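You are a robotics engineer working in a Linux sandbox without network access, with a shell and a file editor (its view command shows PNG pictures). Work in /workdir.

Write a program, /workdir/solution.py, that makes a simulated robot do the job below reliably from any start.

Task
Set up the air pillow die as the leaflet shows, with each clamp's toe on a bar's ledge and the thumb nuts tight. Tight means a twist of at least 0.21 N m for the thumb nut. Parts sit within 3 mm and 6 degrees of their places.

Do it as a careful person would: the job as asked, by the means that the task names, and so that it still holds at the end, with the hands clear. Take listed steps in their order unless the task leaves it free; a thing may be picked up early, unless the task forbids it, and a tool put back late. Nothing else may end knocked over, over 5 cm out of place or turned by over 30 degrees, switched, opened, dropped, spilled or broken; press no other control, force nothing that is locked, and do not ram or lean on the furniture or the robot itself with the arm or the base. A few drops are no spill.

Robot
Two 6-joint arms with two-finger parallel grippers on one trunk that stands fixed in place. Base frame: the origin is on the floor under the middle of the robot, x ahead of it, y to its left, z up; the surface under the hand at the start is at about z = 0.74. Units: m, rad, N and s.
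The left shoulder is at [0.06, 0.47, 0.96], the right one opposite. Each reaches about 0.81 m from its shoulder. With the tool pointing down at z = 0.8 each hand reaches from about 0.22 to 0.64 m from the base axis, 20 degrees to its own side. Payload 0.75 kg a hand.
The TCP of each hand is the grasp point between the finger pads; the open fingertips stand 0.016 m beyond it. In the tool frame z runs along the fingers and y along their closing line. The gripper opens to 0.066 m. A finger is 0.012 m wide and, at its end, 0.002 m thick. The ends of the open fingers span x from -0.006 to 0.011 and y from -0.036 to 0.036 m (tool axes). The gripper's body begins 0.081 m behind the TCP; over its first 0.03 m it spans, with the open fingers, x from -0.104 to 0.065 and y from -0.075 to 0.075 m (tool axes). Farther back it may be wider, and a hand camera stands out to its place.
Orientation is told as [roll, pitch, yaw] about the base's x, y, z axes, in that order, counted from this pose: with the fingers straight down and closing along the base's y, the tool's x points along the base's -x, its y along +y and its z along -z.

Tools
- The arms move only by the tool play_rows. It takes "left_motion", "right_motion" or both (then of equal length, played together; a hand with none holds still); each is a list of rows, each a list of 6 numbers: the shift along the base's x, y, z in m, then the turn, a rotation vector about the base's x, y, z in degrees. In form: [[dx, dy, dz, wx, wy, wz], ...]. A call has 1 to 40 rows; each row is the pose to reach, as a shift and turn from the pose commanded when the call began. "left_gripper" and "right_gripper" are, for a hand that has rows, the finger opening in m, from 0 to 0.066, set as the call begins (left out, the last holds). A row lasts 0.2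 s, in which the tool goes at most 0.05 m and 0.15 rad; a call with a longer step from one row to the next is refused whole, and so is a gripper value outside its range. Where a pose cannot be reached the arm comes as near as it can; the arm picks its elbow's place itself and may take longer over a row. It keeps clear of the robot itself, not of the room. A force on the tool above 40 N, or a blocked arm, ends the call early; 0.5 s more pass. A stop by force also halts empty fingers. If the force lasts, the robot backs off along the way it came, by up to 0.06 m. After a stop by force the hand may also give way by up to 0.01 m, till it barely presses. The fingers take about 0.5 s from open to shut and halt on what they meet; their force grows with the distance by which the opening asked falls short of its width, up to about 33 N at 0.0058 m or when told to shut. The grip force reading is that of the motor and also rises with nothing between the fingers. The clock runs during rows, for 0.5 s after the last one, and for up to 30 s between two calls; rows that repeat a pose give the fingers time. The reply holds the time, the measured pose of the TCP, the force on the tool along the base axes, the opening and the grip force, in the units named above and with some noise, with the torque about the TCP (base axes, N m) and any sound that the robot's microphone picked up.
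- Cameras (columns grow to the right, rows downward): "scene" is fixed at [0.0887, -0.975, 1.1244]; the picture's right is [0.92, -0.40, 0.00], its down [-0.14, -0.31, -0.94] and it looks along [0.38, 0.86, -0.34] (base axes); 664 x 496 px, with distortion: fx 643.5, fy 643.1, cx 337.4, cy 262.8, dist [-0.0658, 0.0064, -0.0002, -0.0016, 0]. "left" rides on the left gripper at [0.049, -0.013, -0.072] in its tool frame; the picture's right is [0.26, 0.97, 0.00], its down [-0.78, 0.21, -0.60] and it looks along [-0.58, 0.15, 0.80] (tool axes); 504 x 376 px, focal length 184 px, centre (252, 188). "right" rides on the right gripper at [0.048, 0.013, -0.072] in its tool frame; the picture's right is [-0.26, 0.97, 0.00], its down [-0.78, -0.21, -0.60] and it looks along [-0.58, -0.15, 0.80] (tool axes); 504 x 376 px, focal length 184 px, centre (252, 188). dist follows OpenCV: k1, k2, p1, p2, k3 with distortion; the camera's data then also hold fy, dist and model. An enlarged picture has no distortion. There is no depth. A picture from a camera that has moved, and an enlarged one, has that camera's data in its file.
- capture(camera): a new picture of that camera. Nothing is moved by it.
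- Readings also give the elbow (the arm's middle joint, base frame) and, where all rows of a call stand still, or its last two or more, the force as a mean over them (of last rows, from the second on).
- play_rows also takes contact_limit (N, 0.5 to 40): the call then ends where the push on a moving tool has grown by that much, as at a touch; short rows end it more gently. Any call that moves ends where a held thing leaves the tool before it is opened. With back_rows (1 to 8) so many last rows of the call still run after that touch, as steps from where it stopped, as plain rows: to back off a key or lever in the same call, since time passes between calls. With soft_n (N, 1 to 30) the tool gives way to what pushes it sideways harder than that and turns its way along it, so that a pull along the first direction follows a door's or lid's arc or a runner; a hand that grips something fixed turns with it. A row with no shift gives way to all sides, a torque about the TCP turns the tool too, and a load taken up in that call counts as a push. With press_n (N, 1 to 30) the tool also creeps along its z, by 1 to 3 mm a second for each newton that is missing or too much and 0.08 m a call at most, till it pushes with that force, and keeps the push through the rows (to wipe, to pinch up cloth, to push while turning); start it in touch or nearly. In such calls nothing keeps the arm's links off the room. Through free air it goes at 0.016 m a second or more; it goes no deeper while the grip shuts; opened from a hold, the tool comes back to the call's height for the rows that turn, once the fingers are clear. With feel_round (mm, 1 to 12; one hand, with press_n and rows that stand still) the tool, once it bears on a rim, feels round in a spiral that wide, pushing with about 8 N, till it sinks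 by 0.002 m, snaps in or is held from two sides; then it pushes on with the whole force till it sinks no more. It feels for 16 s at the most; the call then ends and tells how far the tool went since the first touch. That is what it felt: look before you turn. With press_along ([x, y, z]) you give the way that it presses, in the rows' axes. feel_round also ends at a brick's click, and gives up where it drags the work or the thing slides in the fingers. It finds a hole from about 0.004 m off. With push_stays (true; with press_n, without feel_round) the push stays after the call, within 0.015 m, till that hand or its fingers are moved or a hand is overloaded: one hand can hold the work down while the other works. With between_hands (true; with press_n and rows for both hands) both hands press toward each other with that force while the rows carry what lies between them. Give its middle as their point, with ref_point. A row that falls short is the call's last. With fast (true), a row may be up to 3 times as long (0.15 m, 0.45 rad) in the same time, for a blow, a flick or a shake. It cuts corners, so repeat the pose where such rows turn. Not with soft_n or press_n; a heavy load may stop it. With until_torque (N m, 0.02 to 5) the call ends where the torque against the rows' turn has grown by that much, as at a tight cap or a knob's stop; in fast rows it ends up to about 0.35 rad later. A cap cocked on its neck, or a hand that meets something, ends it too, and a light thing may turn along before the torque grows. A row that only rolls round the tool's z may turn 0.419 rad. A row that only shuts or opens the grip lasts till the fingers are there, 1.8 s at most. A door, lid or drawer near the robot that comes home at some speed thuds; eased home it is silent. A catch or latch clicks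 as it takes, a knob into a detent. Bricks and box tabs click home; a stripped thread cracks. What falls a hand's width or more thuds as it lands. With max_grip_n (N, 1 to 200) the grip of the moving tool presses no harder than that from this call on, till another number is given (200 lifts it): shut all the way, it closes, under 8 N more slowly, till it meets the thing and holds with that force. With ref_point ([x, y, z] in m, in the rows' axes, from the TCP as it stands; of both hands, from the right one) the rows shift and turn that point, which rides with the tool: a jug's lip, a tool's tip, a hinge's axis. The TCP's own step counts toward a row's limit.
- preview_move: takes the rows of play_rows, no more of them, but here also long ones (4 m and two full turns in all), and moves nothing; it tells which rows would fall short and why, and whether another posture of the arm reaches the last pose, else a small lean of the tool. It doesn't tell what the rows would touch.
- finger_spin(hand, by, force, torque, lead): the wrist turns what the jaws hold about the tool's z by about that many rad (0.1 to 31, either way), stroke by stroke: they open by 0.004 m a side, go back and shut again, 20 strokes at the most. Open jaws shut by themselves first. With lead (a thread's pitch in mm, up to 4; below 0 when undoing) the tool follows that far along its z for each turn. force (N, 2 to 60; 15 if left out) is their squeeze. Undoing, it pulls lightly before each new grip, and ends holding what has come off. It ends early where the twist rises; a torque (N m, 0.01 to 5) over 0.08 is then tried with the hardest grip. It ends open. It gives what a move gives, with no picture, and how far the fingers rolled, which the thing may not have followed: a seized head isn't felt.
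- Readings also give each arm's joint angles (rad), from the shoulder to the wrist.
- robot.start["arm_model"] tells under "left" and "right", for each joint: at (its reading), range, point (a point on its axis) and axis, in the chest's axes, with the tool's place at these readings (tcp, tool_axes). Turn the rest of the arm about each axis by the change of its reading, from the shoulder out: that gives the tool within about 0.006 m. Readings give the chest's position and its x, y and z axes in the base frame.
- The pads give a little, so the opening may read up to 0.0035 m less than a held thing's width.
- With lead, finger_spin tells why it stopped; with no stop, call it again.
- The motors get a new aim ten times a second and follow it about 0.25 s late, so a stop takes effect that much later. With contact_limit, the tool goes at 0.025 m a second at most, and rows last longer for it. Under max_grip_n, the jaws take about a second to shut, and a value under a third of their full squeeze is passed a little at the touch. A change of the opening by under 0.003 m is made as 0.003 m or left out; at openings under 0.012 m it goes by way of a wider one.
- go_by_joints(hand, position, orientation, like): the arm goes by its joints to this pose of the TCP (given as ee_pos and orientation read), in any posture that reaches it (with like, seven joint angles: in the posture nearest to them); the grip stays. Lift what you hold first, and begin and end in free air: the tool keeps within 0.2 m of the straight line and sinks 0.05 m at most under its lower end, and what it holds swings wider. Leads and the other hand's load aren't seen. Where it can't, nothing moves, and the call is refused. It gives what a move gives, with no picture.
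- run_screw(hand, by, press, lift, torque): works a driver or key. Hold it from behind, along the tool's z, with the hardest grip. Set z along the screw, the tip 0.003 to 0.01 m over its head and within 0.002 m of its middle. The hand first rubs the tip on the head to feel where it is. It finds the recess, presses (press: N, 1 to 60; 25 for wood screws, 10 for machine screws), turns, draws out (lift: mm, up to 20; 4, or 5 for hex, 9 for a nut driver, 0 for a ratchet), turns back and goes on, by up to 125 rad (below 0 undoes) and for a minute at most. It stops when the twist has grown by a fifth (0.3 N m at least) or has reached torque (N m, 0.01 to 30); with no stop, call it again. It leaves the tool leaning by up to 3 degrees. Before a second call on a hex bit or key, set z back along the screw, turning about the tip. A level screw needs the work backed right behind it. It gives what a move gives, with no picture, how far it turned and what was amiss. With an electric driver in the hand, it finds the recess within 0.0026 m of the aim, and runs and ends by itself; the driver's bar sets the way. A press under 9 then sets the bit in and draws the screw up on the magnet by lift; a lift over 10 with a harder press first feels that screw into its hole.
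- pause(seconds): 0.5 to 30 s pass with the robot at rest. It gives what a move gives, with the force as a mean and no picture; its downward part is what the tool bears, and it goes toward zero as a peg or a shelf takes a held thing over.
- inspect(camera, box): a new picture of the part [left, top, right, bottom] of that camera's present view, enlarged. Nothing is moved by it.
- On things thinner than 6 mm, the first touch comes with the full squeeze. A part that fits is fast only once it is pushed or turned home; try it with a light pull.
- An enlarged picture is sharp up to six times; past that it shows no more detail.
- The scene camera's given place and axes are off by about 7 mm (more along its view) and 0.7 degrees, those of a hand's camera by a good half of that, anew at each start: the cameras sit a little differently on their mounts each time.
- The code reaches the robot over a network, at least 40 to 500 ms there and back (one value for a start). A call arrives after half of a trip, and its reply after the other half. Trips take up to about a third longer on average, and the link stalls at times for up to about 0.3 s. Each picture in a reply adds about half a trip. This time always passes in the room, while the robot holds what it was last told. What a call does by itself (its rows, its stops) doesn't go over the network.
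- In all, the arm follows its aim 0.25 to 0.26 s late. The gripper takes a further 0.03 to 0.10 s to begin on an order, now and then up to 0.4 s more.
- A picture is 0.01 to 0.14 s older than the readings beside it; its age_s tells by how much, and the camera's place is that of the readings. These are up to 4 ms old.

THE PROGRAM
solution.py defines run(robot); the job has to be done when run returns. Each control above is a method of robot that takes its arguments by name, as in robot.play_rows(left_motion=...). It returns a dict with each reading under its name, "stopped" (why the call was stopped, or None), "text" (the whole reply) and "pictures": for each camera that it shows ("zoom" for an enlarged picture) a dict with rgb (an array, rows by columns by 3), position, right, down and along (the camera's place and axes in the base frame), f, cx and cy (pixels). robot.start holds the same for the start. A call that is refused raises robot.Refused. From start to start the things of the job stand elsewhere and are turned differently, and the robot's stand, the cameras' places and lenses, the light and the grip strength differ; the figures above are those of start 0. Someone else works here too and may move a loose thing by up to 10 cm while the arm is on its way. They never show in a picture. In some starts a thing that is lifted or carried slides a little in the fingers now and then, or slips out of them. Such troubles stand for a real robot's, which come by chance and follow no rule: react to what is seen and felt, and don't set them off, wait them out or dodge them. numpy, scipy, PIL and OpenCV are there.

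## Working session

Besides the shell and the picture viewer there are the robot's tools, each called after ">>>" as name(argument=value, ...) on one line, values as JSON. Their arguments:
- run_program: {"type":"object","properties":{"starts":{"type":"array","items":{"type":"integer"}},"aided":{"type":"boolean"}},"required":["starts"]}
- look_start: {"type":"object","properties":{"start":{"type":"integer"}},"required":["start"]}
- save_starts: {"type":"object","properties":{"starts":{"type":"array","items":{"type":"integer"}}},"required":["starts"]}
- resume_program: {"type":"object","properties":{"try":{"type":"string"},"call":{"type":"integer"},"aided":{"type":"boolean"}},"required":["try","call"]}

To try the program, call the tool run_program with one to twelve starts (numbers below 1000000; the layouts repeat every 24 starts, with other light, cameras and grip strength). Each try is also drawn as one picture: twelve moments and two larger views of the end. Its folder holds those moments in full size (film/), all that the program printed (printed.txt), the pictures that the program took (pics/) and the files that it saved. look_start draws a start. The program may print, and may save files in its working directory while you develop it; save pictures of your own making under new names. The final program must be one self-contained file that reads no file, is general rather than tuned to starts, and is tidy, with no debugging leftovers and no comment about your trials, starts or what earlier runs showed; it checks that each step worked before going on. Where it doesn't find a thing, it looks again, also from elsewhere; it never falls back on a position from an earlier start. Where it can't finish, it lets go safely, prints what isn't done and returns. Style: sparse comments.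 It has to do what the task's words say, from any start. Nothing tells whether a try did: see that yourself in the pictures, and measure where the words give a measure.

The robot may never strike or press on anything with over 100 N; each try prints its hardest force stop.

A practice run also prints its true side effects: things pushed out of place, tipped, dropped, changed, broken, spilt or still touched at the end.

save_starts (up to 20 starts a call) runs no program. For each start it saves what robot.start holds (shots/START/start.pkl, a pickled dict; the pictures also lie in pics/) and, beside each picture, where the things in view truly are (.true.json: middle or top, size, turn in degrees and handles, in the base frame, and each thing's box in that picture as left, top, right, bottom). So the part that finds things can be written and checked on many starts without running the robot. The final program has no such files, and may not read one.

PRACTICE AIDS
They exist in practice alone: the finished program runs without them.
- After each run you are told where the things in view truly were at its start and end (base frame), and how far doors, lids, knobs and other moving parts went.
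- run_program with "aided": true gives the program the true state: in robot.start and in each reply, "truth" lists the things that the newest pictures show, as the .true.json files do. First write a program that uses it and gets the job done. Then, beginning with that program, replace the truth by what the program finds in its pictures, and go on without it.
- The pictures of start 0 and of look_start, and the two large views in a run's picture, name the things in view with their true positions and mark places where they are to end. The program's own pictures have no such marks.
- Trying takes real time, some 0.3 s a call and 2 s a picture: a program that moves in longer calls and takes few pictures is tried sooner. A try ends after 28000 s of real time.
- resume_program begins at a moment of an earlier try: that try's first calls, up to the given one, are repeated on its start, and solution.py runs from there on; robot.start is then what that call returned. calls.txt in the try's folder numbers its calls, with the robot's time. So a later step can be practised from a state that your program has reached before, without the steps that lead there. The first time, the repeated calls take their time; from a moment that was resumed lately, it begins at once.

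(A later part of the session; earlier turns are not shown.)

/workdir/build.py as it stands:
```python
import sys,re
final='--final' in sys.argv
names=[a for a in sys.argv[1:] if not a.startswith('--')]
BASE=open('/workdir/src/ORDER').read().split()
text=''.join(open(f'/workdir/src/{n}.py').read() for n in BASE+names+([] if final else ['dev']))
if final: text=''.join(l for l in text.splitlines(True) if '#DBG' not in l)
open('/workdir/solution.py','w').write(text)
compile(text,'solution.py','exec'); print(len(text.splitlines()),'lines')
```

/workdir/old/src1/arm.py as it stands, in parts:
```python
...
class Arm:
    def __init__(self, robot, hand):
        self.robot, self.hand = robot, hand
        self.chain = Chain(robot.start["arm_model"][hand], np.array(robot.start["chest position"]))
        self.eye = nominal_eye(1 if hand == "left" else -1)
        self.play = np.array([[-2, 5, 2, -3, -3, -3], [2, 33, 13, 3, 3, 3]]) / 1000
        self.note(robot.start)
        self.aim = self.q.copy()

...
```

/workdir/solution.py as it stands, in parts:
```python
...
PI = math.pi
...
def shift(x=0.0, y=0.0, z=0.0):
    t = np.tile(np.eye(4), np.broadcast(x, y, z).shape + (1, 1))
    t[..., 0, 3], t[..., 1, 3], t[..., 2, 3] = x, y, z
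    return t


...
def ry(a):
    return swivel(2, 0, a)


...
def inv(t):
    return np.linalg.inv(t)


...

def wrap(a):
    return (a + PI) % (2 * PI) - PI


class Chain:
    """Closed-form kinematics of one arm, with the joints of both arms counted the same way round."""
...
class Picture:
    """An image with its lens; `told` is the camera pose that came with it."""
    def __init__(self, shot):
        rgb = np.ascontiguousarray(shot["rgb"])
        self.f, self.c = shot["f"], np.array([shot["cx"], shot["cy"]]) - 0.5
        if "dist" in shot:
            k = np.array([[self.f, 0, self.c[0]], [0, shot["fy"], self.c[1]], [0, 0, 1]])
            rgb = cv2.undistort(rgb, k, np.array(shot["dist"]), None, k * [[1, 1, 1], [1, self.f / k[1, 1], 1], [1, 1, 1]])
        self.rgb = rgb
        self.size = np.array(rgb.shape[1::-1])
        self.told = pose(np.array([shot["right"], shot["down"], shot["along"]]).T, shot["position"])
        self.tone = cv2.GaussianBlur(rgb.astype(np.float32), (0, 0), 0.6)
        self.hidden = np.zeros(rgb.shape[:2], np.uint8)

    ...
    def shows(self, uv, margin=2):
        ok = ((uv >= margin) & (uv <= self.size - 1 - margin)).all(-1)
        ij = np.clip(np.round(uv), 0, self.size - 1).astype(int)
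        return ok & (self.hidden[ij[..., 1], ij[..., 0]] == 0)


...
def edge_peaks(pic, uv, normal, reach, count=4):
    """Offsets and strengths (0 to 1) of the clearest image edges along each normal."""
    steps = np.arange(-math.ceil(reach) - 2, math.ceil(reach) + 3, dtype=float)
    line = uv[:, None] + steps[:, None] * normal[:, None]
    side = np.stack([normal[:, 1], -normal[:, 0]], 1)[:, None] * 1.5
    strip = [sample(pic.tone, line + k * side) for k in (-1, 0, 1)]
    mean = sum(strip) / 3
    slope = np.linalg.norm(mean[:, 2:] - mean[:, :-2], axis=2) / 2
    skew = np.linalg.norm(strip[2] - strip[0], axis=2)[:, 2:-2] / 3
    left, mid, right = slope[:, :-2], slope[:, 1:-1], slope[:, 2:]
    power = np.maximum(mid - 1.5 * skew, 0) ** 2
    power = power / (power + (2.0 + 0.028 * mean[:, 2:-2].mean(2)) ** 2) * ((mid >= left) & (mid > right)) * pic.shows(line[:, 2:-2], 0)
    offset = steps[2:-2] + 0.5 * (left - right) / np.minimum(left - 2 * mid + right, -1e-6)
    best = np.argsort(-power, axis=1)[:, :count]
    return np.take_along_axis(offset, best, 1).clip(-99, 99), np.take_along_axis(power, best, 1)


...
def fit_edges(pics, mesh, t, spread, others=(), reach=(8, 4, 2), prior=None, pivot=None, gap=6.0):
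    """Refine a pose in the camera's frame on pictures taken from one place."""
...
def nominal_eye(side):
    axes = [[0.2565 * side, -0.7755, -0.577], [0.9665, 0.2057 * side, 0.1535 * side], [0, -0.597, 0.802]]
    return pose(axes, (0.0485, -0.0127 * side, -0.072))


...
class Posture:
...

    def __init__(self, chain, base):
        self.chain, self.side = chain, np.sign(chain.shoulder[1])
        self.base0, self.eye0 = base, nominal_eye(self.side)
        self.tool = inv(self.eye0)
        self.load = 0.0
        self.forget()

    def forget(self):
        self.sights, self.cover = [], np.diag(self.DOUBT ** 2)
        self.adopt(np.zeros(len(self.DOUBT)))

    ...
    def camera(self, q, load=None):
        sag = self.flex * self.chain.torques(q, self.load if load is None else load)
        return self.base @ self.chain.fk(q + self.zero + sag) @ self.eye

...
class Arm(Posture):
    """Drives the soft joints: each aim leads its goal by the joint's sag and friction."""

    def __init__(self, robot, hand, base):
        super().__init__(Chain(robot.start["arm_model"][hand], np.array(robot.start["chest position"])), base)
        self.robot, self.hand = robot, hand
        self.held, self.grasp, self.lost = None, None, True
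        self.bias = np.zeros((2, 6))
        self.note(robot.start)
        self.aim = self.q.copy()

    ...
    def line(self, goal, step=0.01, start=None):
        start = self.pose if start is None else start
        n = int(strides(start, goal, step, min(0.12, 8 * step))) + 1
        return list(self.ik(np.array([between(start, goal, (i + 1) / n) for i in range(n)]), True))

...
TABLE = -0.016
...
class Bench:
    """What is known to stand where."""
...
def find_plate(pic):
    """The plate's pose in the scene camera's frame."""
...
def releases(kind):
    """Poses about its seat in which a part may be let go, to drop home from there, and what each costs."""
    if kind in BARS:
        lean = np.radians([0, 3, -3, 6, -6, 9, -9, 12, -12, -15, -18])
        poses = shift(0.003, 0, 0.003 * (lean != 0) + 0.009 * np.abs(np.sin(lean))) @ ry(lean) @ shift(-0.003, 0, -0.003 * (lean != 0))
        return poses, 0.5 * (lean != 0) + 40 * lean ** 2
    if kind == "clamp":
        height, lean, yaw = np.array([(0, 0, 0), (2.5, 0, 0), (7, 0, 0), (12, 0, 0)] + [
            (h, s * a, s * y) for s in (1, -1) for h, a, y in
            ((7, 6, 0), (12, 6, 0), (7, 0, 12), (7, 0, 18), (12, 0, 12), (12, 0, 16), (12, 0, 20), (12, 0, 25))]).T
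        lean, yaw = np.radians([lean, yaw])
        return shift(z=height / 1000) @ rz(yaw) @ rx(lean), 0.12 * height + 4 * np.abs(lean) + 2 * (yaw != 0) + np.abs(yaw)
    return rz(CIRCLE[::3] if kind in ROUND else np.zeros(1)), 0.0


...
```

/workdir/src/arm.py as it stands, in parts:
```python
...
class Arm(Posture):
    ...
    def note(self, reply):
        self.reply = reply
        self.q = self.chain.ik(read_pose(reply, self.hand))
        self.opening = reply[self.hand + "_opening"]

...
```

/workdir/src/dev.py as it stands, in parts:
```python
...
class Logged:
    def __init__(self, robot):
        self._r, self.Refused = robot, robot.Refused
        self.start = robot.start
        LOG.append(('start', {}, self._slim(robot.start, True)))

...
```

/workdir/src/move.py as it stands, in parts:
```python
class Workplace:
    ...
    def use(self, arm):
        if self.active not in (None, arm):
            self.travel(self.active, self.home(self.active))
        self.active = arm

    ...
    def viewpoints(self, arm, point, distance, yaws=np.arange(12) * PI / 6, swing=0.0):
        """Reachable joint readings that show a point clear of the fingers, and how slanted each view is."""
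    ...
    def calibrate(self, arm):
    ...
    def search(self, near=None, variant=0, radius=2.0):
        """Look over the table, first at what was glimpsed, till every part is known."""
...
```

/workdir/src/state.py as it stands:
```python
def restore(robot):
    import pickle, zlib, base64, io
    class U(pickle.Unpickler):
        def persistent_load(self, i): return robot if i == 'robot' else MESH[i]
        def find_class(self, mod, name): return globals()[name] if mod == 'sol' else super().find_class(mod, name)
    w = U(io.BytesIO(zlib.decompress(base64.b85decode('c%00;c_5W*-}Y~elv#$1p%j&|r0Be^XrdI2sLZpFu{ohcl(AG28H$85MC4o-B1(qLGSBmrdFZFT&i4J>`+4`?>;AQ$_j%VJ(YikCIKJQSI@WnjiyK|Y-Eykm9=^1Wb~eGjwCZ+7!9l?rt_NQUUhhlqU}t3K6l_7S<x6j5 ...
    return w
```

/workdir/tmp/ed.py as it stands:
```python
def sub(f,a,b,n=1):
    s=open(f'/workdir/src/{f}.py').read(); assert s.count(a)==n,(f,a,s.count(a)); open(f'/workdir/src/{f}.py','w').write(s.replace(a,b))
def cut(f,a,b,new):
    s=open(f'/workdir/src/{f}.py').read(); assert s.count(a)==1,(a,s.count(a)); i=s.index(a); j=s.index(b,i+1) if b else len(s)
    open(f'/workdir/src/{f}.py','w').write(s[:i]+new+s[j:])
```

```bash
cd /workdir && cat src/see.py | grep -v '#DBG'
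```

```text
def silhouette(pic, mesh, t, mask=None, scale=1.0):
    mask = np.zeros(np.round(pic.size[::-1] * scale).astype(int), np.uint8) if mask is None else mask
    cam = apply(t, mesh.verts)
    if cam[:, 2].max() > 0.01:
        cam[:, 2] = np.maximum(cam[:, 2], 0.003)
        uv = np.round(((pic.project(cam) + 0.5) * scale - 0.5) * 8).astype(np.int32)
        for k in np.flatnonzero(((inv(t)[:3, 3] - mesh.anchors) * mesh.normals).sum(1) > 0):
            cv2.fillPoly(mask, [uv[list(mesh.faces[k])]], 1, shift=3)
    return mask


def grown(mask, pixels):
    return cv2.distanceTransform((mask == 0).astype(np.uint8), cv2.DIST_L2, 5) < int(pixels) + 0.5


def on_level(pic, cam, uv, z):
    """Where the rays of pixels meet a level plane; rays that do not go down end far away."""
    rays = pic.rays(uv) @ cam[:3, :3].T
    return cam[:3, 3] + rays * (cam[2, 3] - z) / np.maximum(-rays[..., 2:], 1e-3)


def zoom_box(pic, uv, margin=1.35):
    low, high = uv.min(0), uv.max(0)
    size = pic.size * np.clip(((high - low + 8) * margin / pic.size).max(), 0.2, 1)
    corner = np.clip((low + high - size) / 2, 0, pic.size - size)
    return np.round(np.r_[corner, corner + size])


class View:
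    """A hand camera's picture, split into brass, steel, bare table and the plate's top."""

    def __init__(self, bench, arm, box=None):
        self.bench, self.arm, self.pic = bench, arm, arm.picture(box)

    @property
    def cam(self):
        return self.arm.camera(self.arm.q)

    def others(self, skip=None):
        eye = inv(self.cam)
        out = [(p.mesh, eye @ p.pose) for p in self.bench.parts if p is not skip]
        held = self.arm.held
        return out + ([(held.mesh, self.arm.tool @ inv(self.arm.grasp))] if held not in (None, skip) else [])

    def split(self):
        pic, eye = self.pic, inv(self.cam)
        r, g, b = np.moveaxis(pic.tone, -1, 0)
        self.ground = on_level(pic, self.cam, np.indices(pic.size).T, TABLE)
        self.open = (pic.hidden == 0) & self.bench.on_table(self.ground, -0.03)
        if self.bench.leaflet is not None:
            self.open &= ~grown(silhouette(pic, MESH["leaflet"], eye @ self.bench.leaflet), pic.f / 70)
        self.plate_mask = grown(silhouette(pic, MESH["slab"], eye), pic.f / 110)
        self.bare = self.open & ~self.plate_mask & self.bench.on_table(self.ground, 0.006)
        self.brass = (b + 4 < 0.62 * (np.minimum(r, g) + 4)) & (r > 0.8 * g) & self.open
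        green = (g - (r + b) / 2) / (g + 60)
        table, window = (self.bare & ~self.brass & (green > 0.08)).astype(np.float32), (int(pic.f / 2.5),) * 2
        dark = g * cv2.blur(table, window) < 0.58 * cv2.blur(g * table, window)
        self.steel = ((green < 0.07) | dark) & self.bare & ~grown(self.brass, pic.f / 80) | self.on_plate()
        return self

    def on_plate(self):
        """Where the plate's plain top is darker than all round, or enclosed by edges."""
        pic, grey = self.pic, self.pic.tone.mean(2)
        xy = on_level(pic, self.cam, np.indices(pic.size).T, 0)[..., :2]
        marks = (norm(np.abs(xy) - [0.11, 0.14]) < 0.007) | (np.abs(xy - [-0.108, 0.076]) < [0.006, 0.04]).all(-1)
        self.top = self.open & (np.abs(xy) < [0.123, 0.153]).all(-1) & ~in_groove(xy) & ~marks
        self.top &= ~grown(silhouette(pic, MESH["fittings"], inv(self.cam)) | self.brass, pic.f / 100)
        millimetre = pic.f / max(self.cam[2, 3], 0.1) / 1000
        window = np.ones((int(40 * millimetre) | 1,) * 2)
        bright = cv2.dilate(cv2.blur(grey, (5, 5)) * self.top, window)
        bright = cv2.erode(np.where(self.top, bright, 255).astype(np.float32), window)
        busy = (grey < 0.65 * bright) | (cv2.morphologyEx(grey, cv2.MORPH_GRADIENT, np.ones((3, 3))) > 0.17 * bright)
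        return self.top & ~grown(~grown(busy & self.top, 5 * millimetre), 5 * millimetre + 1)

    def mask(self, kind):
        """The pixels that have a kind's colour, and those where that can be told."""
        return (self.brass, self.open) if kind in BRASS else (self.steel, self.bare | self.top)

    def coloured(self, part, where):
        """How much of a part's silhouette has its colour, as far as that can be told."""
        colour, told = self.split().mask(part.kind)
        seen = (silhouette(self.pic, part.mesh, inv(self.cam) @ where) > 0) & told
        for mesh, t in self.others(part):
            seen &= silhouette(self.pic, mesh, t) == 0
        return (colour[seen].sum() + 200) / (seen.sum() + 200)

    def slide(self, part, fit, spread):
        """A bar or a corner looks much the same when slid along itself, so try that too."""
        others = [self.fit(part, fit.t @ t, spread, 0.0025) for t in SLIDES.get(part.kind, [])]
        other = max([f for f in others if f.count > 0.75 * fit.count], key=lambda f: f.score, default=fit)
        return other if other.score > fit.score + 0.03 and strides(other.t, fit.t, 0.001, 1) > 1 else fit

    def fit(self, part, where, spread, reach=0.004):
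        """A part's pose from its edges; the spread (or covariance) is about the world's axes."""
        t = inv(self.cam) @ where
        axes = np.kron(np.eye(2), where[:3, :3])
        px = max(reach * self.pic.f / max(apply(t, part.mesh.centre)[2], 0.05), 3)
        cover = spread if np.ndim(spread) == 2 else np.diag(np.square(spread))
        others = self.others(part) + [(MESH["slab"], inv(self.cam) @ shift(z=-0.0012))]
        fit = fit_edges([self.pic], part.mesh, t, axes.T @ cover @ axes, others,
                        reach=[r for r in (px, px / 2, px / 4) if r > 3] + [3], gap=5)
        fit.t = self.cam @ fit.t
        return fit


def closeup(bench, arm, mesh, where):
    uv = arm.frame.project(apply(inv(arm.camera(arm.q)) @ where, mesh.verts))
    return View(bench, arm, zoom_box(arm.frame, np.clip(uv, 0, arm.frame.size)))


def freedom(part, slack=1.0):
    """How far a loose part's pose may be off, along and about the world's axes."""
    if not part.flat:
        return np.array([0.008, 0.008, 0.008, 0.25, 0.25, 0.25]) * slack
    return [0.01, 0.01, 0.0004, 0.004, 0.004, 0.001 if part.kind in ROUND and abs(part.pose[2, 2]) > 0.99 else 0.2]


def guesses(view, kind, turns, blob, free, count):
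    """Those of a part's resting poses whose silhouettes, slid about, cover a blob best."""
    pic, cam, mesh, scale = view.pic, view.cam, MESH[kind], 0.25
    small = [cv2.resize(m.astype(np.float32), None, fx=scale, fy=scale, interpolation=cv2.INTER_AREA) for m in (blob, free)]
    wide = [np.pad(m, 16) for m in small]
    middle = np.argwhere(blob).mean(0)[::-1]
    floor, out = float(view.bench.level(on_level(pic, cam, middle, 0.008))), []

    def placed(turn, uv):
        return shift(*on_level(pic, cam, uv, floor + apply(turn, mesh.centre)[2])[:2], floor) @ turn

    for turn in turns:
        shape = silhouette(pic, mesh, inv(cam) @ placed(turn, middle), scale=scale).astype(np.float32)
        if shape.sum() > 0.3 * small[0].sum():
            inside, outside = (cv2.matchTemplate(m, shape, cv2.TM_CCORR) for m in wide)
            cover = inside / (small[0].sum() + 1.5 * outside)
            v, u = np.unravel_index(cover.argmax(), cover.shape)
            out.append((cover.max(), kind, placed(turn, middle + (np.array([u, v]) - 16) / scale)))
    return sorted(out, key=lambda g: -g[0])[:count]


def candidates(view, kinds, blob, free):
    """Parts that might make a blob. Those of a mislaid kind may lie any way up, or lean on something."""
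    flat, leaning = [], []
    for kind in kinds:
        mislaid = kind in view.bench.mislaid
        for rest in RESTS[kind][:None if mislaid else 1]:
            yaws = np.arange(1 if kind in ROUND and abs(rest[2, 2]) > 0.99 else 30) * PI / 15
            flat += guesses(view, kind, rz(yaws) @ rest, blob, free, 4)
        if mislaid:
            turns = np.tile(np.eye(4), (300 if kind in ROUND else 1500, 1, 1))
            turns[:, :3, :3] = Rotation.random(len(turns), random_state=0).as_matrix()
            leaning += guesses(view, kind, grounded(kind, turns), blob, free, 12)
    best = max([g[0] for g in flat + leaning], default=0)
    flat = [g for g in flat if g[0] > 0.75 * best]
    return ([Part(kind, where) for _, kind, where in flat]
            + [Part(kind, where, False) for _, kind, where in flat + leaning if kind in view.bench.mislaid])


def alike(a, b):
    axes = [2] if a.kind in ROUND else [0, 2]
    return a.flat == b.flat and norm(a.centre - b.centre) < 0.004 and np.abs(a.pose - b.pose)[:3, axes].max() < 0.15


def identify(view, blob, brass):
    """The part that a blob of the wide picture shows, or None."""
    bench, found = view.bench, []
    close = View(bench, view.arm, zoom_box(view.pic, np.argwhere(blob)[:, ::-1], 1.6)).split()
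    pic, about = close.pic, bench.missing() + [p.kind for p in bench.loose()]
    colour, told = close.mask("ring" if brass else "nut")
    for mesh, t in close.others():
        told = told & ~grown(silhouette(pic, mesh, t), 3)
    near = sample(grown(blob, 2).astype(np.uint8), view.pic.project(pic.rays(np.indices(pic.size).T))) > 0
    blob, free = colour & told & near, told & ~colour
    kinds = [k for k in COUNT if (k in BRASS) == brass and k in about and blob.sum() > 200]
    for part in candidates(close, kinds, blob, free):
        fit = close.fit(part, part.pose, freedom(part), 0.004 if part.flat else 0.006)
        part.pose = fit.t
        shape = silhouette(pic, part.mesh, inv(close.cam) @ fit.t) > 0
        whole = pic.shows(pic.project(apply(inv(close.cam) @ fit.t, part.mesh.verts)), 5).mean()
        cover = (shape & blob).sum() / (blob.sum() + 1.5 * (shape & free).sum())
        sure = whole > (0.99 if part.kind in BARS else 0.8) and (shape & told).sum() > 0.5 * shape.sum()
        worth = fit.score + cover - 0.08 * (not part.flat) - 0.05 * (part.kind not in bench.missing())
        worth -= min(40 * bench.sunk(part), 0.12)
        found.append((worth, sure and fit.score > 0.45 and (part.kind != "short" or cover > 0.72), part))
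    found.sort(key=lambda f: -f[0])
    worth, sure, best = found[0] if found else (0, False, None)
    if sure and worth > 1.15 + 0.25 * any(norm(best.centre - place) < 0.015 for place in bench.ghosts):
        rivals = []
        for part in (p for w, _, p in found if p.kind == best.kind in bench.mislaid and w > worth - 0.45):
            rivals += [part] * (not any(alike(part, other) for other in rivals))
        best.rivals = [(p.pose, p.flat) for p in rivals[:12]]
        return best


def scan(view):
    """Forget loose parts that have gone from their places, and add the ones that are new."""
    bench, pic, eye = view.bench, view.split().pic, inv(view.cam)
    shapes = {p: silhouette(pic, p.mesh, eye @ p.pose) > 0 for p in bench.parts}
    known = np.zeros_like(view.open)
    if view.arm.held:
        known = grown(silhouette(pic, view.arm.held.mesh, view.arm.tool @ inv(view.arm.grasp)), 8)
    piles = sum(shapes.values(), known.astype(int))
    for part, shape in shapes.items():
        colour, told = view.mask(part.kind)
        seen = shape & told & (piles == 1) & (~view.plate_mask | (part.kind in BRASS and bench.level(part.centre) > TABLE))
        steep = min(2 * (view.cam[2, 3] - TABLE), 0.45) > norm(part.centre - view.cam[:3, 3])
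        if part.seat is None and steep and seen.sum() > max(60, 0.4 * shape.sum()) and colour[seen].mean() < 0.25:
            bench.lose(part)
        else:
            known |= grown(shape, 2 + 0.002 * pic.f / max(apply(eye, part.centre)[2], 0.05))
    rays = view.ground - view.cam[:3, 3]
    depth, fall = rays @ view.cam[:3, 2], -rays[..., 2] / norm(rays)
    clear = view.open & (fall > 0.55) & (norm(rays) < 0.55)
    edges = cv2.morphologyEx(pic.tone, cv2.MORPH_GRADIENT, np.ones((5, 5))).max(2) / 4
    likely = view.bare | view.top & bool(bench.mislaid - set(BRASS))
    for brass, colour in ((True, view.brass), (False, view.steel & likely)):
        count, labels = cv2.connectedComponents(cv2.morphologyEx((colour & ~known).astype(np.uint8), cv2.MORPH_OPEN, np.ones((3, 3))))
        for blob in (labels == k for k in range(1, count)):
            area = ((depth[blob] / pic.f) ** 2 * depth[blob] / norm(rays[blob]) / fall[blob]).sum()
            rim = grown(blob, 3) & ~blob
            if 1.6e-4 < area < 0.012 and clear[blob].mean() > 0.5 and (brass or np.median(edges[rim]) > 5):
                whole = pic.hidden[rim].mean() < 0.2 and view.open[rim].mean() > 0.55 and blob[2:-2, 2:-2].sum() == blob.sum()
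                part = identify(view, blob, brass) if whole else None
                if part:
                    bench.add(part)
                elif brass or likely[rim].mean() > 0.6:
                    bench.leads.append(on_level(pic, view.cam, np.argwhere(blob).mean(0)[::-1], TABLE + 0.01))
    return clear & ((fall > 0.8) | ~view.plate_mask)


def sight_plate(view):
    """Teach the arm where its camera is; tells whether the plate was seen."""
    arm, pic, cam, plate = view.arm, view.pic, view.cam, MESH["plate"]
    guess, doubt, others = inv(cam), 5 * arm.doubt(arm.q), view.others()
    spread = np.sqrt(np.diag(doubt))
    blur = pic.f * (spread[3:].max() + spread[:3].max() / max(cam[2, 3], 0.05))

    def refine(t, reach):
        return fit_edges([pic], plate, t, doubt, others, reach, guess, cam[:3, 3])

    fit = refine(guess, (max(min(blur, 8), 3), 3, 2))
    if blur > 8 and fit.score < 0.75:
        seeds = [s for roll in np.linspace(-0.15, 0.15, 7) for s in slide_search(pic, plate, rz(roll) @ guess, min(blur, 80))]
        seeds.sort(key=lambda s: -s[0])
        fit = max([fit] + [refine(t, (16, 12, 8, 4, 2)) for _, t in seeds[:8]], key=lambda f: f.score)
        fit = max([fit] + [refine(t, (8, 4, 2)) for _, t in slide_search(pic, plate, fit.t, 20)], key=lambda f: f.score)
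    miss = apart(fit.t, guess, cam[:3, 3])
    chi = miss @ inv(doubt) @ miss
    good = fit.count > 70 and (fit.score > 0.62 and chi < 12 or fit.score > 0.5 and chi < 3 and blur < 8)
    if good:
        arm.learn(arm.q, fit)
    return good


def sight_fingers(arm):
    """Measure how the camera sits on the gripper."""
    wide, close = (Picture(arm.shot(box)) for box in (None, (168, 100, 336, 226)))
    mesh, pivot = fingers_mesh(arm.opening), arm.eye0[:3, 3]
    fit = fit_edges([wide], mesh, arm.tool, [0.004] * 6, reach=(16, 12, 8, 4), pivot=pivot, gap=4)
    fit = fit_edges([wide, close], mesh, fit.t, [0.004] * 6, reach=(8, 4, 2, 2), prior=arm.tool, pivot=pivot, gap=4)
    if fit.score > 0.8:
        arm.tool, arm.eye0 = fit.t, inv(fit.t)
        arm.adopt(arm.params)
    return fit.score > 0.8


def find_plate(pic):
    """The plate's pose in the scene camera's frame."""
    plate = MESH["plate"]
    seeds = [s for x in (0.4, 0.56) for y in (-0.15, -0.05, 0.05, 0.15)
             for s in slide_search(pic, plate, inv(pic.told) @ shift(x, y, 0.74 - TABLE), 70, count=2)]
    seeds.sort(key=lambda s: -s[0])
    return max((fit_edges([pic], plate, t, [0.06] * 3 + [0.015, 0.015, 0.025], reach=(12, 8, 4, 2))
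                for _, t in seeds[:8]), key=lambda f: f.score)


def find_leaflet(pic, cam, starts, spread, others=()):
    mesh, eye = MESH["leaflet"], inv(cam)
    fits = [fit_edges([pic], mesh, eye @ t, [spread, spread, 0.003, 0.008, 0.008, 4 * spread], others, (16, 10, 6, 3), pivot=np.zeros(3))
            for t in starts]
    best = max(fits, key=lambda f: f.score)
    best.t = cam @ best.t
    return best
```

```bash
cd /workdir && cat src/move.py | grep -v '#DBG'; sed -n 172,400p src/plan.py | grep -v '#DBG'
```

```text
class Workplace:
    """The two arms and the bench: moving through free air, and looking."""

    def __init__(self, robot):
        scene = Picture(robot.start["pictures"]["scene"])
        plate = find_plate(scene)
        x, y, _ = (scene.told @ plate.t)[:3, 3]
        self.robot, self.bench = robot, Bench(shift(-x, -y, TABLE - 0.74))
        self.arms = [Arm(robot, hand, self.bench.base) for hand in ("left", "right")]
        self.active, self.upset = None, False
        cam, seeds = inv(plate.t), []
        for y, yaw in itertools.product((-0.15, 0, 0.15), np.linspace(-0.2, 0.2, 5)):
            for score, t in slide_search(scene, MESH["leaflet"], plate.t @ shift(0.24, y, TABLE) @ rz(yaw), 60, count=1):
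                seeds.append((score, shift(*on_level(scene, cam, scene.project(t[:3, 3]), TABLE)) @ rz(yaw)))
        seeds.sort(key=lambda s: -s[0])
        self.bench.leaflet = find_leaflet(scene, cam, [t for _, t in seeds[:8]], 0.05).t
        self.cells = np.array([(x, y, TABLE) for x in np.arange(-0.19, 0.3, 0.04) for y in np.arange(-0.66, 0.67, 0.04)])
        self.unseen = np.ones(len(self.cells), bool)

    def home(self, arm):
        return arm.chain.ik(shift(0.33, 0.42 * arm.side, 1.0) @ DOWN)

    def cloud(self, arm, opening=None):
        pts = np.vstack([finger_points(arm.opening if opening is None else opening), body_points(arm.side)])
        if arm.held:
            load = part_points(arm.held)
            pts = np.vstack([pts, np.c_[apply(inv(arm.grasp), load[:, :3]), load[:, 3]]])
        return pts

    def hover(self, arm, t, least=0.0):
        """The pose above t at which the hand and its load clear all that stands near."""
        cloud = self.cloud(arm)
        return shift(z=max(self.bench.ceiling(t[:3, 3]) - (apply(t, cloud[:, :3])[:, 2] - cloud[:, 3]).min(), least)) @ t

    def rise(self, arm, least=0.0):
        goal = self.hover(arm, arm.pose, least)
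        if goal[2, 3] > arm.pose[2, 3] + 0.005:
            first = shift(z=min(0.012, goal[2, 3] - arm.pose[2, 3])) @ arm.pose
            arm.follow(arm.line(first, 0.005) + arm.line(goal, 0.015, first))
        if arm.lost:
            arm.sync(arm.ik(shift(z=0.01) @ goal, True))

    def use(self, arm):
        if self.active not in (None, arm):
            self.travel(self.active, self.home(self.active))
        self.active = arm

    def travel(self, arm, goal, **options):
        """Move to the given joint readings by the lowest way that is clear."""
        self.rise(arm)
        boxes, cloud, ends = self.bench.boxes(), self.cloud(arm), np.array([arm.q, goal])
        poses = arm.fk(ends)
        enough = min(0.01, clearance(boxes, poses, cloud).min() - 0.003)
        inward = (arm.shoulder - poses[:, :3, 3]) * [1, 1, 0]
        inward *= np.clip(norm(inward) - 0.33, 0, 0.3)[:, None] / norm(inward)[:, None]
        best = None
        for lift, pull in ((0, 0), (0.03, 0), (0.03, 0.2), (0.07, 0.2), (0.07, 0.5), (0.14, 0.5), (0.14, 1)):
            via = arm.ik(shift(*(inward * pull + [0, 0, lift]).T) @ poses, True)
            stops = [arm.q, *(ends + (via - arm.ik(poses, True) + PI) % (2 * PI) - PI if lift else []), goal]
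            fine = np.vstack([np.linspace(a, b, int(np.abs(b - a).sum() / 0.05) + 2) for a, b in zip(stops, stops[1:])])
            room = min(clearance(boxes, arm.fk(fine), cloud).min(), arm.slack(fine).min() + 0.06)
            if best is None or room > best[0]:
                best = room, stops
            if room > enough:
                break
        room, stops = best
        arm.follow([q for a, b in zip(stops, stops[1:]) for q in arm.arc(a, b)], **options)

    def viewpoints(self, arm, point, distance, yaws=np.arange(12) * PI / 6, swing=0.0):
        """Reachable joint readings that show a point clear of the fingers, and how slanted each view is."""
        away = math.atan2(*(point - arm.shoulder)[1::-1]) + swing
        slant, yaw = np.array(list(itertools.product(np.radians(np.arange(0, 61, 12)), yaws))).T
        tools = shift(*point) @ rz(away) @ ry(-slant) @ rz(yaw + PI / 2) @ rx(PI) @ shift(z=-distance) @ rx(-0.42) @ arm.tool
        q, cloud = arm.ik(tools), self.cloud(arm)
        good = apply(tools, cloud[:, :3])[..., 2].min(1) > self.bench.ceiling(point)
        good &= (arm.slack(q) > 0.02) & (np.abs(q[:, 3]) < 1.4)
        good[good] = clearance(self.bench.boxes(), tools[good], cloud, 0.03) > 0.025
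        bent = good & (q[:, 2] > arm.chain.bend + 0.4)
        good = bent if bent.any() else good
        return q[good], slant[good]

    def look(self, arm):
        """Take a picture, and learn from it what there is to learn."""
        view = View(self.bench, arm)
        view.plate = sight_plate(view)
        if len(arm.sights) > 2:
            self.unseen &= ~self.covers(view.pic, view.cam, scan(view))
        return view

    def covers(self, pic, cam, clear):
        out = np.ones(len(self.cells), bool)
        for corner in ((-0.03, -0.03, 0), (-0.03, 0.03, 0), (0.03, -0.03, 0), (0.03, 0.03, 0), (0, 0, 0.03)):
            pts = apply(inv(cam), self.cells + corner)
            uv = pic.project(pts)
            out &= (pts[:, 2] > 0.02) & pic.shows(uv)
        uv = pic.project(apply(inv(cam), self.cells))
        return out if clear is None else out & (sample(clear.astype(np.uint8), uv.clip(-9, 999)) > 0)

    def calibrate(self, arm):
        self.use(arm)
        arm.jaws(0.066)
        for q in self.viewpoints(arm, np.array([-0.1, 0.3 * arm.side, 0]), 0.25)[0][:6]:
            if sight_fingers(arm):
                break
            self.travel(arm, q)
        plan = [(0, 0, 0.32, 0), (-0.02, 0.03, 0.27, 1.2), (-0.02, 0.03, 0.27, -1.2), (-0.05, 0.06, 0.22, 2.2),
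                (-0.05, 0.06, 0.22, -2.2), (0.06, -0.05, 0.24, 0)]
        for k, (x, y, distance, yaw) in enumerate(plan * 3):
            if k >= len(plan) and len(arm.sights) >= 5:
                break
            q, slant = self.viewpoints(arm, np.array([x, y * arm.side, 0]), distance, yaw + np.array([0, -0.4, 0.4]))
            if len(q):
                self.travel(arm, q[0])
                view = self.look(arm)
                if not view.plate and len(arm.sights) == 1:
                    arm.forget()
                if view.plate and len(arm.sights) > 2:
                    fit = find_leaflet(view.pic, view.cam, [self.bench.leaflet], 0.01, view.others())
                    if fit.score > 0.65 and fit.count > 40:
                        self.bench.leaflet = fit.t
        return len(arm.sights) >= 4

    def nearest(self, point):
        return min((a for a in self.arms if not a.held), key=lambda a: norm((point - a.shoulder)[:2]) - 0.08 * (a is self.active))

    def inspect(self, point, distance=0.27, variant=0):
        """Look at a place from where most of the unseen table shows too."""
        arm = self.nearest(point)
        q, slant = self.viewpoints(arm, point, distance, (np.arange(12) + variant / 3) * PI / 6)
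        if len(q) == 0 or norm((point - arm.shoulder)[:2]) > 0.85:
            return None
        gain = [(self.unseen & self.covers(arm.frame, cam, None) & (norm(self.cells - cam[:3, 3]) < 1.6 * cam[2, 3])).sum()
                for cam in arm.camera(q)]
        self.use(arm)
        self.travel(arm, q[np.argmax(0.5 * np.log(np.add(gain, 3)) - 2 * slant - 0.1 * np.abs(q - arm.q).max(1))], opening=0.066)
        return self.look(arm)

    def size_up(self, part):
        """Tell from several sides which way up a part lies that has been found again."""
        place, rivals, results = part.centre, part.rivals, []
        arm = self.nearest(place)
        for swing in (-1.1, 0, 1.1):
            q, slant = self.viewpoints(arm, place, 0.17 + part.mesh.radius, swing=swing)
            if len(q):
                self.use(arm)
                self.travel(arm, q[np.argmin(np.abs(slant - 0.63) + 0.05 * np.abs(q - arm.q).max(1))], opening=0.066)
                sight_plate(View(self.bench, arm))
                view = closeup(self.bench, arm, part.mesh, part.pose)
                results.append([])
                for k, (part.pose, part.flat) in enumerate(rivals):
                    fit = view.fit(part, part.pose, freedom(part, 0.6))
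                    part.pose, rivals[k] = fit.t, (fit.t, part.flat)
                    worth = fit.score - 0.35 + 0.04 * part.flat - min(40 * self.bench.sunk(part), 0.12)
                    results[-1].append((fit.count * worth, fit.score))
                evidence, score = np.mean(results, 0).T
                part.pose, part.flat = rivals[evidence.argmax()]
        part.rivals = []
        if results and score[evidence.argmax()] > 0.42:
            self.bench.presume(part, 0.012, 0.012)
        else:
            self.bench.lose(part, False)

    def search(self, near=None, variant=0, radius=2.0):
        """Look over the table, first at what was glimpsed, till every part is known."""
        bench, tried = self.bench, []
        under = apply(inv(bench.leaflet), self.cells)
        shown = (under[:, 0] < -0.01) | (np.abs(under[:, 1]) > 0.22)
        if near is not None:
            bench.leads, self.unseen = [near], norm(self.cells - near) < radius
        while bench.missing() and (near is None or bench.mislaid):
            origin = self.active.pose[:3, 3] if near is None else near
            known = [b for part in bench.parts for b in part.boxes()]
            bench.leads = [p for p in bench.leads if all(norm(p - t) > 0.035 for t in tried)
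                           and (p is near or clearance(known, shift(*p), POINT) > 0.006)]
            spots = [*bench.leads, *self.cells[self.unseen & shown]]
            if not spots:
                break
            point = spots[np.argmin(norm(spots - origin) + 2 * (near is None) * norm(spots) * (not bench.leads)
                                    + (np.arange(len(spots)) >= len(bench.leads)) * (9 if near is None else 0.1))]
            tried.append(point)
            self.unseen &= norm(self.cells - point) > 0.001
            self.inspect(point, (0.27, 0.2, 0.16)[variant % 3], variant)
            for part in [p for p in bench.parts if p.rivals]:
                self.size_up(part)

    def begin(self):
        for arm in self.arms:
            if arm.lost:
                arm.sync(self.home(arm))
        ready = all([self.calibrate(arm) for arm in self.arms])
        if ready:
            self.search()
        return ready
def landings(kind, tools, openings):
    """For each grasp and each of the RESTS: the cost of letting go there, upright or leaning, and the part's pose."""
    rests, leans = RESTS[kind], np.radians(np.arange(-36, 37, 6))[:, None, None]
    line = (rests @ tools[:, None])[..., :3, 1]
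    line = rz(np.arctan2(line[..., 1], line[..., 0]))
    poses = grounded(kind, line @ rx(leans) @ inv(line) @ rests)
    height = apply(poses, MESH[kind].centre)[..., 2]
    steady = np.array([(k == 0) | (height[6 + 2 * k] > height[6 + 2 * k - np.sign(k)]) for k in range(-3, 4)])
    poses, leans = poses[3:10], leans[3:10]
    up, body = (poses @ tools[:, None])[..., 2, :], body_points(1)
    tips = (up[..., :3] @ finger_points(0)[:, :3].T).min(-1) + up[..., 3] - np.abs(up[..., 1]) * openings[:, None] / 2
    room = np.minimum(tips, (up[..., :3] @ body[:, :3].T - body[:, 3]).min(-1) + up[..., 3])
    cost = 1.2 * np.arccos(np.clip(-up[..., 2], -1, 1)) ** 2 + 20 * leans ** 2 + np.maximum(1 - room / 0.003, 0) ** 2
    cost = np.where(steady & (room > 0.0003) & (np.abs(up[..., 1]) < 0.35), cost, np.inf)
    return cost.min(0), np.take_along_axis(poses, cost.argmin(0)[None, ..., None, None], 0)[0]


def to_go(kind):
    return 6 * np.array([0] + [steps for _, steps in LYING[kind]])


@functools.cache
def holds(kind):
    """Grasps from all sides for a fallen part, and for each the cost of standing the part up from there."""
    angles = np.radians([a + b for a in range(0, 360, 90) for b in (0, 18, 36, 42, 48, 54, 72)])
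    found = [Grasp(frame @ rz(flip) @ ry(a) @ DOWN @ shift(z=depth) @ inv(PAD), width, cost + 150 * (0.0045 - depth))
             for frame, width, cost in pinches(kind) for flip in (0, PI) for a in angles for depth in (-0.001, 0.0015, 0.0045)]
    boxes = Part(kind, np.eye(4)).boxes()
    found = [g for g in found if clearance(boxes, g.tool, finger_points(g.width + 0.004) * [1, 1, 1, 0]) > -0.0005]
    costs = landings(kind, tools_of(found)[:, 0], np.array([g.width + 0.008 for g in found]))[0]
    return found, costs


def rescue(bench, arms, part, leans=(np.nan, 0), lift=0.0):
    """The best way to take hold of a part however it lies. Fingers that close at another slope may roll it square."""
    (options, costs), boxes = holds(part.kind), bench.boxes(part)
    spins = CIRCLE[::5] if part.kind in ROUND else [0]
    turn, lean, which = (a.ravel() for a in np.meshgrid(spins, leans, range(len(options))))
    sources, tools = part.pose @ rz(turn), tools_of(options)[which, 0]
    pads = sources @ tools @ PAD
    slope = np.arcsin(pads[:, 2, 1].clip(-1, 1))
    pivots = shift(*pads[:, :3, 3].T) @ rz(np.arctan2(-pads[:, 0, 1], pads[:, 1, 1]))
    roll = np.nan_to_num(lean - slope)
    sources = shift(z=lift) @ pivots @ rx(roll) @ inv(pivots) @ sources
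    poses, widths = sources @ tools, np.array([g.width for g in options])[which]
    base = ((costs + to_go(part.kind)).min(1) + [g.cost for g in options])[which] + 0.1 * np.isfinite(lean)
    base += 1.2 * np.arccos(-poses[:, 2, 2].clip(-1, 1)) ** 2 + 3 * slope ** 2 + 6 * roll ** 2
    base += luck(part, len(base))
    order = np.argsort(base)
    order = order[(np.maximum(np.abs(slope), np.abs(roll))[order] < 0.9) & (poses[order, 2, 2] < 0.1)]
    descent, best = shift(z=np.array([[0], [6], [12], [20], [30], [45], [60]]) / 1000), Move(50, None, part, None, False)
    for batch in np.array_split(order, len(order) // 200 + 1):
        for width, room in itertools.product(np.unique(widths[batch]), (0.02, 0.012, 0.007)):
            ks, opening = batch[(widths[batch] == width) & (base[batch] < best.cost)], min(width + room, 0.066)
            if len(ks):
                cloud = np.vstack([finger_points(opening), body_points(1)])
                gap = np.minimum(clearance(part.boxes(), descent @ poses[ks], cloud, 0.004).min(0),
                                 clearance(boxes[:2], poses[ks], cloud, 0.003) + 0.001)
                extra = np.where(gap > 0.0012, 2 * (1 - gap / 0.004) ** 2, np.inf) + 0.01 / room
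                for arm in arms:
                    cost = base[ks] + extra + rate(arm, boxes, poses[ks], opening, MASS[part.kind])
                    if cost.min() < best.cost:
                        k = ks[cost.argmin()]
                        best = Move(cost.min(), arm, part, None, False, options[which[k]], sources[k], opening)
    if best.arm:
        return best
    return None if lift else rescue(bench, arms, part, (-0.2, -0.1, 0, 0.1, 0.2), 0.003)


def best_few(cost, count=6):
    return [k for k in np.argsort(cost)[:count] if np.isfinite(cost[k])]


class Move:
    """One carry; `seated` tells whether it ends at the seat or on the table. A fallen part's has no target yet."""

    def __init__(self, cost, arm, part, target, seated, grasp=None, source=None, opening=None):
        self.cost, self.arm, self.part, self.target, self.seated = cost, arm, part, target, seated
        self.grasp, self.source, self.opening = grasp, source, opening


class Plan:
    """The ways of bringing a part to a seat: at once, or by setting it down to take it afresh."""

    def __init__(self, bench, arms, part, seat):
        self.bench, self.arms, self.part, self.seat = bench, arms, part, seat
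        self.boxes, self.options = bench.boxes(part), GRASPS[part.kind]

    def ends(self):
        return {arm: seat_costs(arm, self.boxes, self.part.kind, self.seat, tools_of(self.options)) for arm in self.arms}

    def sites(self, rest, count):
        """Free poses on the table for a way of resting, by place and heading, and the cost of their tightness."""
        cloud = part_points(self.part)
        cells = np.array([(x, y, TABLE) for x in np.arange(-0.172, 0.13, 0.043) for y in np.arange(-0.4, 0.41, 0.016)])
        cells = cells[clearance(self.boxes[1:], shift(*cells.T), POINT + [0, 0, 0.008, 0], 0.04) > 0.03]
        cells = cells[np.argsort(norm(cells - [-0.17, 0, 0]))[:count]]
        poses = shift(*cells.T)[:, None] @ rz(CIRCLE[::10]) @ rest
        room = clearance(self.boxes[1:], poses, cloud, 0.025)
        good = (room > 0.008) & self.bench.on_table(apply(poses, cloud[:, :3]), 0.012).all(-1)
        return poses, np.where(good, 1.2 + 20 * (0.025 - room), np.inf)

    def stops(self):
        """Free upright poses on the table, each with the cost of going on from there."""
        kind = self.part.kind
        poses, tight = self.sites(RESTS[kind][0], 44)
        good, onward = np.isfinite(tight), np.full(tight.shape, 50.0)
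        for arm in self.arms:
            cost = self.ends[arm][0] + [g.cost for g in self.options]
            takes = [rate(arm, self.boxes, poses[good] @ self.options[k].tool, WIDTH[kind] + 0.016, MASS[kind])
                     for k in [0] + best_few(cost)]
            for take, k in zip(takes[1:], best_few(cost)):
                onward[good] = np.minimum(onward[good], cost[k] + np.minimum(take, take.min(initial=50) + 2.5 + takes[0]))
        if kind in ROUND:
            onward = onward.min(1, keepdims=True)
        return poses[good], (onward + tight)[good]

    def halts(self, rest):
        """The same for another of the RESTS."""
        kind = self.part.kind
        (poses, tight), (options, costs) = self.sites(RESTS[kind][rest], 30), holds(kind)
        good, cost = np.isfinite(tight), costs[:, rest] + (costs + to_go(kind)).min(1) + [g.cost for g in options]
        onward = [cost[k] + rate(arm, self.boxes, poses[good] @ options[k].tool, options[k].width + 0.012)
                  for arm in self.arms for k in best_few(cost)]
        return poses[good], np.minimum(np.min(onward, 0) - cost.min(), 8) + tight[good]

    def relay(self, arm, tool):
        poses, onward = self.stops
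        cost = rate(arm, self.boxes, poses @ tool, WIDTH[self.part.kind] + 0.012, MASS[self.part.kind]) + onward
        return [Move(cost[k], arm, self.part, poses[k], False) for k in best_few(cost, 1)]

    def lay(self, arm):
        """Set down a part that is held anyhow, as near to upright as can be."""
        kind, opening = self.part.kind, min(arm.opening + 0.01, 0.066)
        (costs,), (turns,) = landings(kind, arm.grasp[None], np.array([opening]))
        for rest in best_few(costs + to_go(kind)):
            poses, onward = self.halts(rest) if rest else self.stops
            poses = poses @ inv(RESTS[kind][rest]) @ turns[rest]
            cost = rate(arm, self.boxes, poses @ arm.grasp, opening, MASS[kind]) + onward
            for k in best_few(cost, 1):
                return Move(cost[k], arm, self.part, poses[k], False)

    def least(self):
        """No way round by the table costs less than this."""
        return 1.2 + min((cost + [g.cost for g in self.options]).min() for cost, _ in self.ends.values())

    def from_table(self, bound=np.inf):
        picks, moves = {arm: pick_costs(self.bench, arm, self.part) for arm in self.arms}, []
        for arm, (cost, sources, openings) in picks.items():
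            total, targets = cost + self.ends[arm][0], self.ends[arm][1]
            moves += [Move(total[k], arm, self.part, targets[k], True, self.options[k], sources[k], openings[k])
                      for k in best_few(total, 1)]
        for arm, (cost, sources, openings) in picks.items():
            for k in best_few(cost):
                if cost[k] + self.least() + 0.2 < min([bound] + [m.cost for m in moves]):
                    moves += [Move(m.cost + cost[k], arm, self.part, m.target, False, self.options[k], sources[k], openings[k])
                              for m in self.relay(arm, self.options[k].tool)]
        return min((m for m in moves if m.cost < min(bound, 50)), key=lambda m: m.cost, default=None)

    def from_hand(self, arm, may_seat=True):
        if not self.part.flat:
            return self.lay(arm)
        cost, targets = seat_costs(arm, self.boxes, self.part.kind, self.seat, arm.grasp[None, None], -0.001)
        moves = [Move(cost[0], arm, self.part, targets[0], True)] if may_seat and np.isfinite(cost[0]) else []
        if not moves or cost[0] > self.least():
            moves += self.relay(arm, arm.grasp)
        return min(moves, key=lambda m: m.cost) if moves else self.lay(arm)


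def choose(bench, arms, parts, seat):
    """The cheapest first move over all the parts that could fill a seat."""
    best, shared = None, None
    for part in sorted(parts, key=lambda p: norm(p.centre - seat[:3, 3])):
        plan = Plan(bench, arms, part, seat)
        if shared and bench.level(part.centre) == TABLE:
            plan.ends = shared
        best = plan.from_table(best.cost if best else np.inf) or best
        shared = plan.ends if bench.level(part.centre) == TABLE else shared
    return best
```

```bash
cd /workdir/tmp && cp -r ../src ../old/src_before_tidy && grep -n "wrap\|\.rgb" ../src/dev.py ../src/{kin,mesh,models,vis,arm,world,see,move,plan,job}.py | cut -c1-120 && python - <<'EOF'
from ed import *
sub('kin','''def wrap(a):
    return (a + PI) % (2 * PI) - PI


''','')
s=open('/workdir/src/dev.py').read()
open('/workdir/src/dev.py','w').write('''

def wrap(a):
    return (a + PI) % (2 * PI) - PI
'''+s)
sub('vis','''        self.rgb = rgb
''','''        self.rgb = rgb  #DBG
''')
sub('move','''            q, slant = self.viewpoints(arm, np.array([x, y * arm.side, 0]), distance, yaw + np.array([0, -0.4, 0.4]))
''','''            q = self.viewpoints(arm, np.array([x, y * arm.side, 0]), distance, yaw + np.array([0, -0.4, 0.4]))[0]
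''')
cut('move','''        scene = Picture(robot.start["pictures"]["scene"])''','''        cam, seeds = inv(plate.t), []''','''        self.robot, self.active, self.upset = robot, None, False
        self.arms = [Arm(robot, hand) for hand in ("left", "right")]
        self.survey(robot.start)

    def survey(self, reply):
        """Take the rough places of the plate and the leaflet from the scene camera."""
        scene = Picture(reply["pictures"]["scene"])
        plate = find_plate(scene)
        x, y, _ = (scene.told @ plate.t)[:3, 3]
        self.bench = Bench(shift(-x, -y, TABLE - 0.74))
        for arm in self.arms:
            arm.base0 = self.bench.base
            arm.forget()
''')
sub('move','''        if ready:
            self.search()
''','''        if ready:
            self.search()
        else:
            self.use(None)
            self.survey(self.robot.capture(camera="scene"))
''')
sub('arm','''    def __init__(self, chain, base):''','''    def __init__(self, chain):''')
sub('arm','''self.base0, self.eye0 = base, nominal_eye(self.side)''','''self.base0, self.eye0 = np.eye(4), nominal_eye(self.side)''')
sub('arm','''    def __init__(self, robot, hand, base):
        super().__init__(Chain(robot.start["arm_model"][hand], np.array(robot.start["chest position"])), base)''','''    def __init__(self, robot, hand):
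        super().__init__(Chain(robot.start["arm_model"][hand], np.array(robot.start["chest position"])))''')
sub('vis','''    power = power / (power + (2.0 + 0.028 * mean[:, 2:-2].mean(2)) ** 2) * ((mid >= left) & (mid > right)) * pic.shows(line[:, 2:-2], 0)
''','''    power = power / (power + (2.0 + 0.028 * mean[:, 2:-2].mean(2)) ** 2)
    power *= (mid >= left) & (mid > right) & pic.shows(line[:, 2:-2], 0)
''')
sub('see','''        count, labels = cv2.connectedComponents(cv2.morphologyEx((colour & ~known).astype(np.uint8), cv2.MORPH_OPEN, np.ones((3, 3))))
''','''        fresh = cv2.morphologyEx((colour & ~known).astype(np.uint8), cv2.MORPH_OPEN, np.ones((3, 3)))
        count, labels = cv2.connectedComponents(fresh)
''')
sub('see','''    fits = [fit_edges([pic], mesh, eye @ t, [spread, spread, 0.003, 0.008, 0.008, 4 * spread], others, (16, 10, 6, 3), pivot=np.zeros(3))
            for t in starts]
''','''    doubt = [spread, spread, 0.003, 0.008, 0.008, 4 * spread]
    fits = [fit_edges([pic], mesh, eye @ t, doubt, others, (16, 10, 6, 3), pivot=np.zeros(3)) for t in starts]
''')
sub('plan','''        poses = shift(0.003, 0, 0.003 * (lean != 0) + 0.009 * np.abs(np.sin(lean))) @ ry(lean) @ shift(-0.003, 0, -0.003 * (lean != 0))
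''','''        pivot = 0.003 * (lean != 0)
        poses = shift(0.003, 0, pivot + 0.009 * np.abs(np.sin(lean))) @ ry(lean) @ shift(-0.003, 0, -pivot)
''')
EOF
grep -n "room, stops = best" -A3 ../src/move.py; cd /workdir; python build.py job --final; python tmp/lint.py | grep -v "undefined top"; grep -n "^HEAVY" -B4 solution.py; grep -n "^TABLE" -B4 solution.py;  grep -n "^LOWEST" -B4 solution.py; grep -n "^LEAD" -B4 solution.py
```

```text
../src/kin.py:86:def wrap(a):
../src/vis.py:12:        self.rgb = rgb
../src/job.py:479:            dbg("MOVE", kind, move and (move.arm.hand, move.seated, round(move.cost, 1), round(math.de
76:        room, stops = best
77-        if room < enough: dbg("travel room", room * 1000, enough * 1000)  #DBG
78-        arm.follow([q for a, b in zip(stops, stops[1:]) for q in arm.arc(a, b)], **options)
79-
2276 lines
long lines []
comments 12
478-                for b in range(bins)]
479-        pic.maps = np.array([m[::2, ::2] for m in maps]), seen[::2, ::2]
480-    return pic.maps
481-
482:HEAVY = 11.6
709-            self.frame = pic
710-        return pic
711-
712-
713:TABLE = -0.016
1414-            self.survey(self.robot.capture(camera="scene"))
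1415-        return ready
1416-
1417-
1418:LOWEST = {"ring": 0.009, "spot": 0.009, "corner": 0.012, "long": 0.01, "short": 0.01, "clamp": 0.002, "nut": 0.0035}
1767-        shared = plan.ends if bench.level(part.centre) == TABLE else shared
1768-    return best
1769-
1770-
1771:LEAD = 0.00125 / (2 * PI)
```

```bash
cd /workdir/tmp && python - <<'EOF'
from ed import *
sub('arm','''
HEAVY = 11.6
''','''

# Torque at which the shoulder nears the end of its strength.
HEAVY = 11.6
''')
sub('move','''        room, stops = best
        if room < enough: dbg("travel room", room * 1000, enough * 1000)  #DBG
''','''        stops = best[1]
        if best[0] < enough: dbg("travel room", best[0] * 1000, enough * 1000)  #DBG
''')
sub('plan','''LOWEST = {''','''# How near to a part's foot the fingertips may come.
LOWEST = {''')
EOF
cd /workdir && cat > src/e18.py <<'EOF'


def run(robot):
    job = restore(robot)
    for arm in job.arms: arm.note(robot.start)
    print(job.bench.base[:3, 3], job.bench.leaflet[:3, 3])
    job.use(None)
    job.survey(robot.capture(camera="scene"))
    print(job.bench.base[:3, 3], job.bench.leaflet[:3, 3])
    print(job.calibrate(job.arms[0]), job.arms[0].base[:3, 3], len(job.arms[0].sights))
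EOF
python build.py job state e18
```

```text
2424 lines
```

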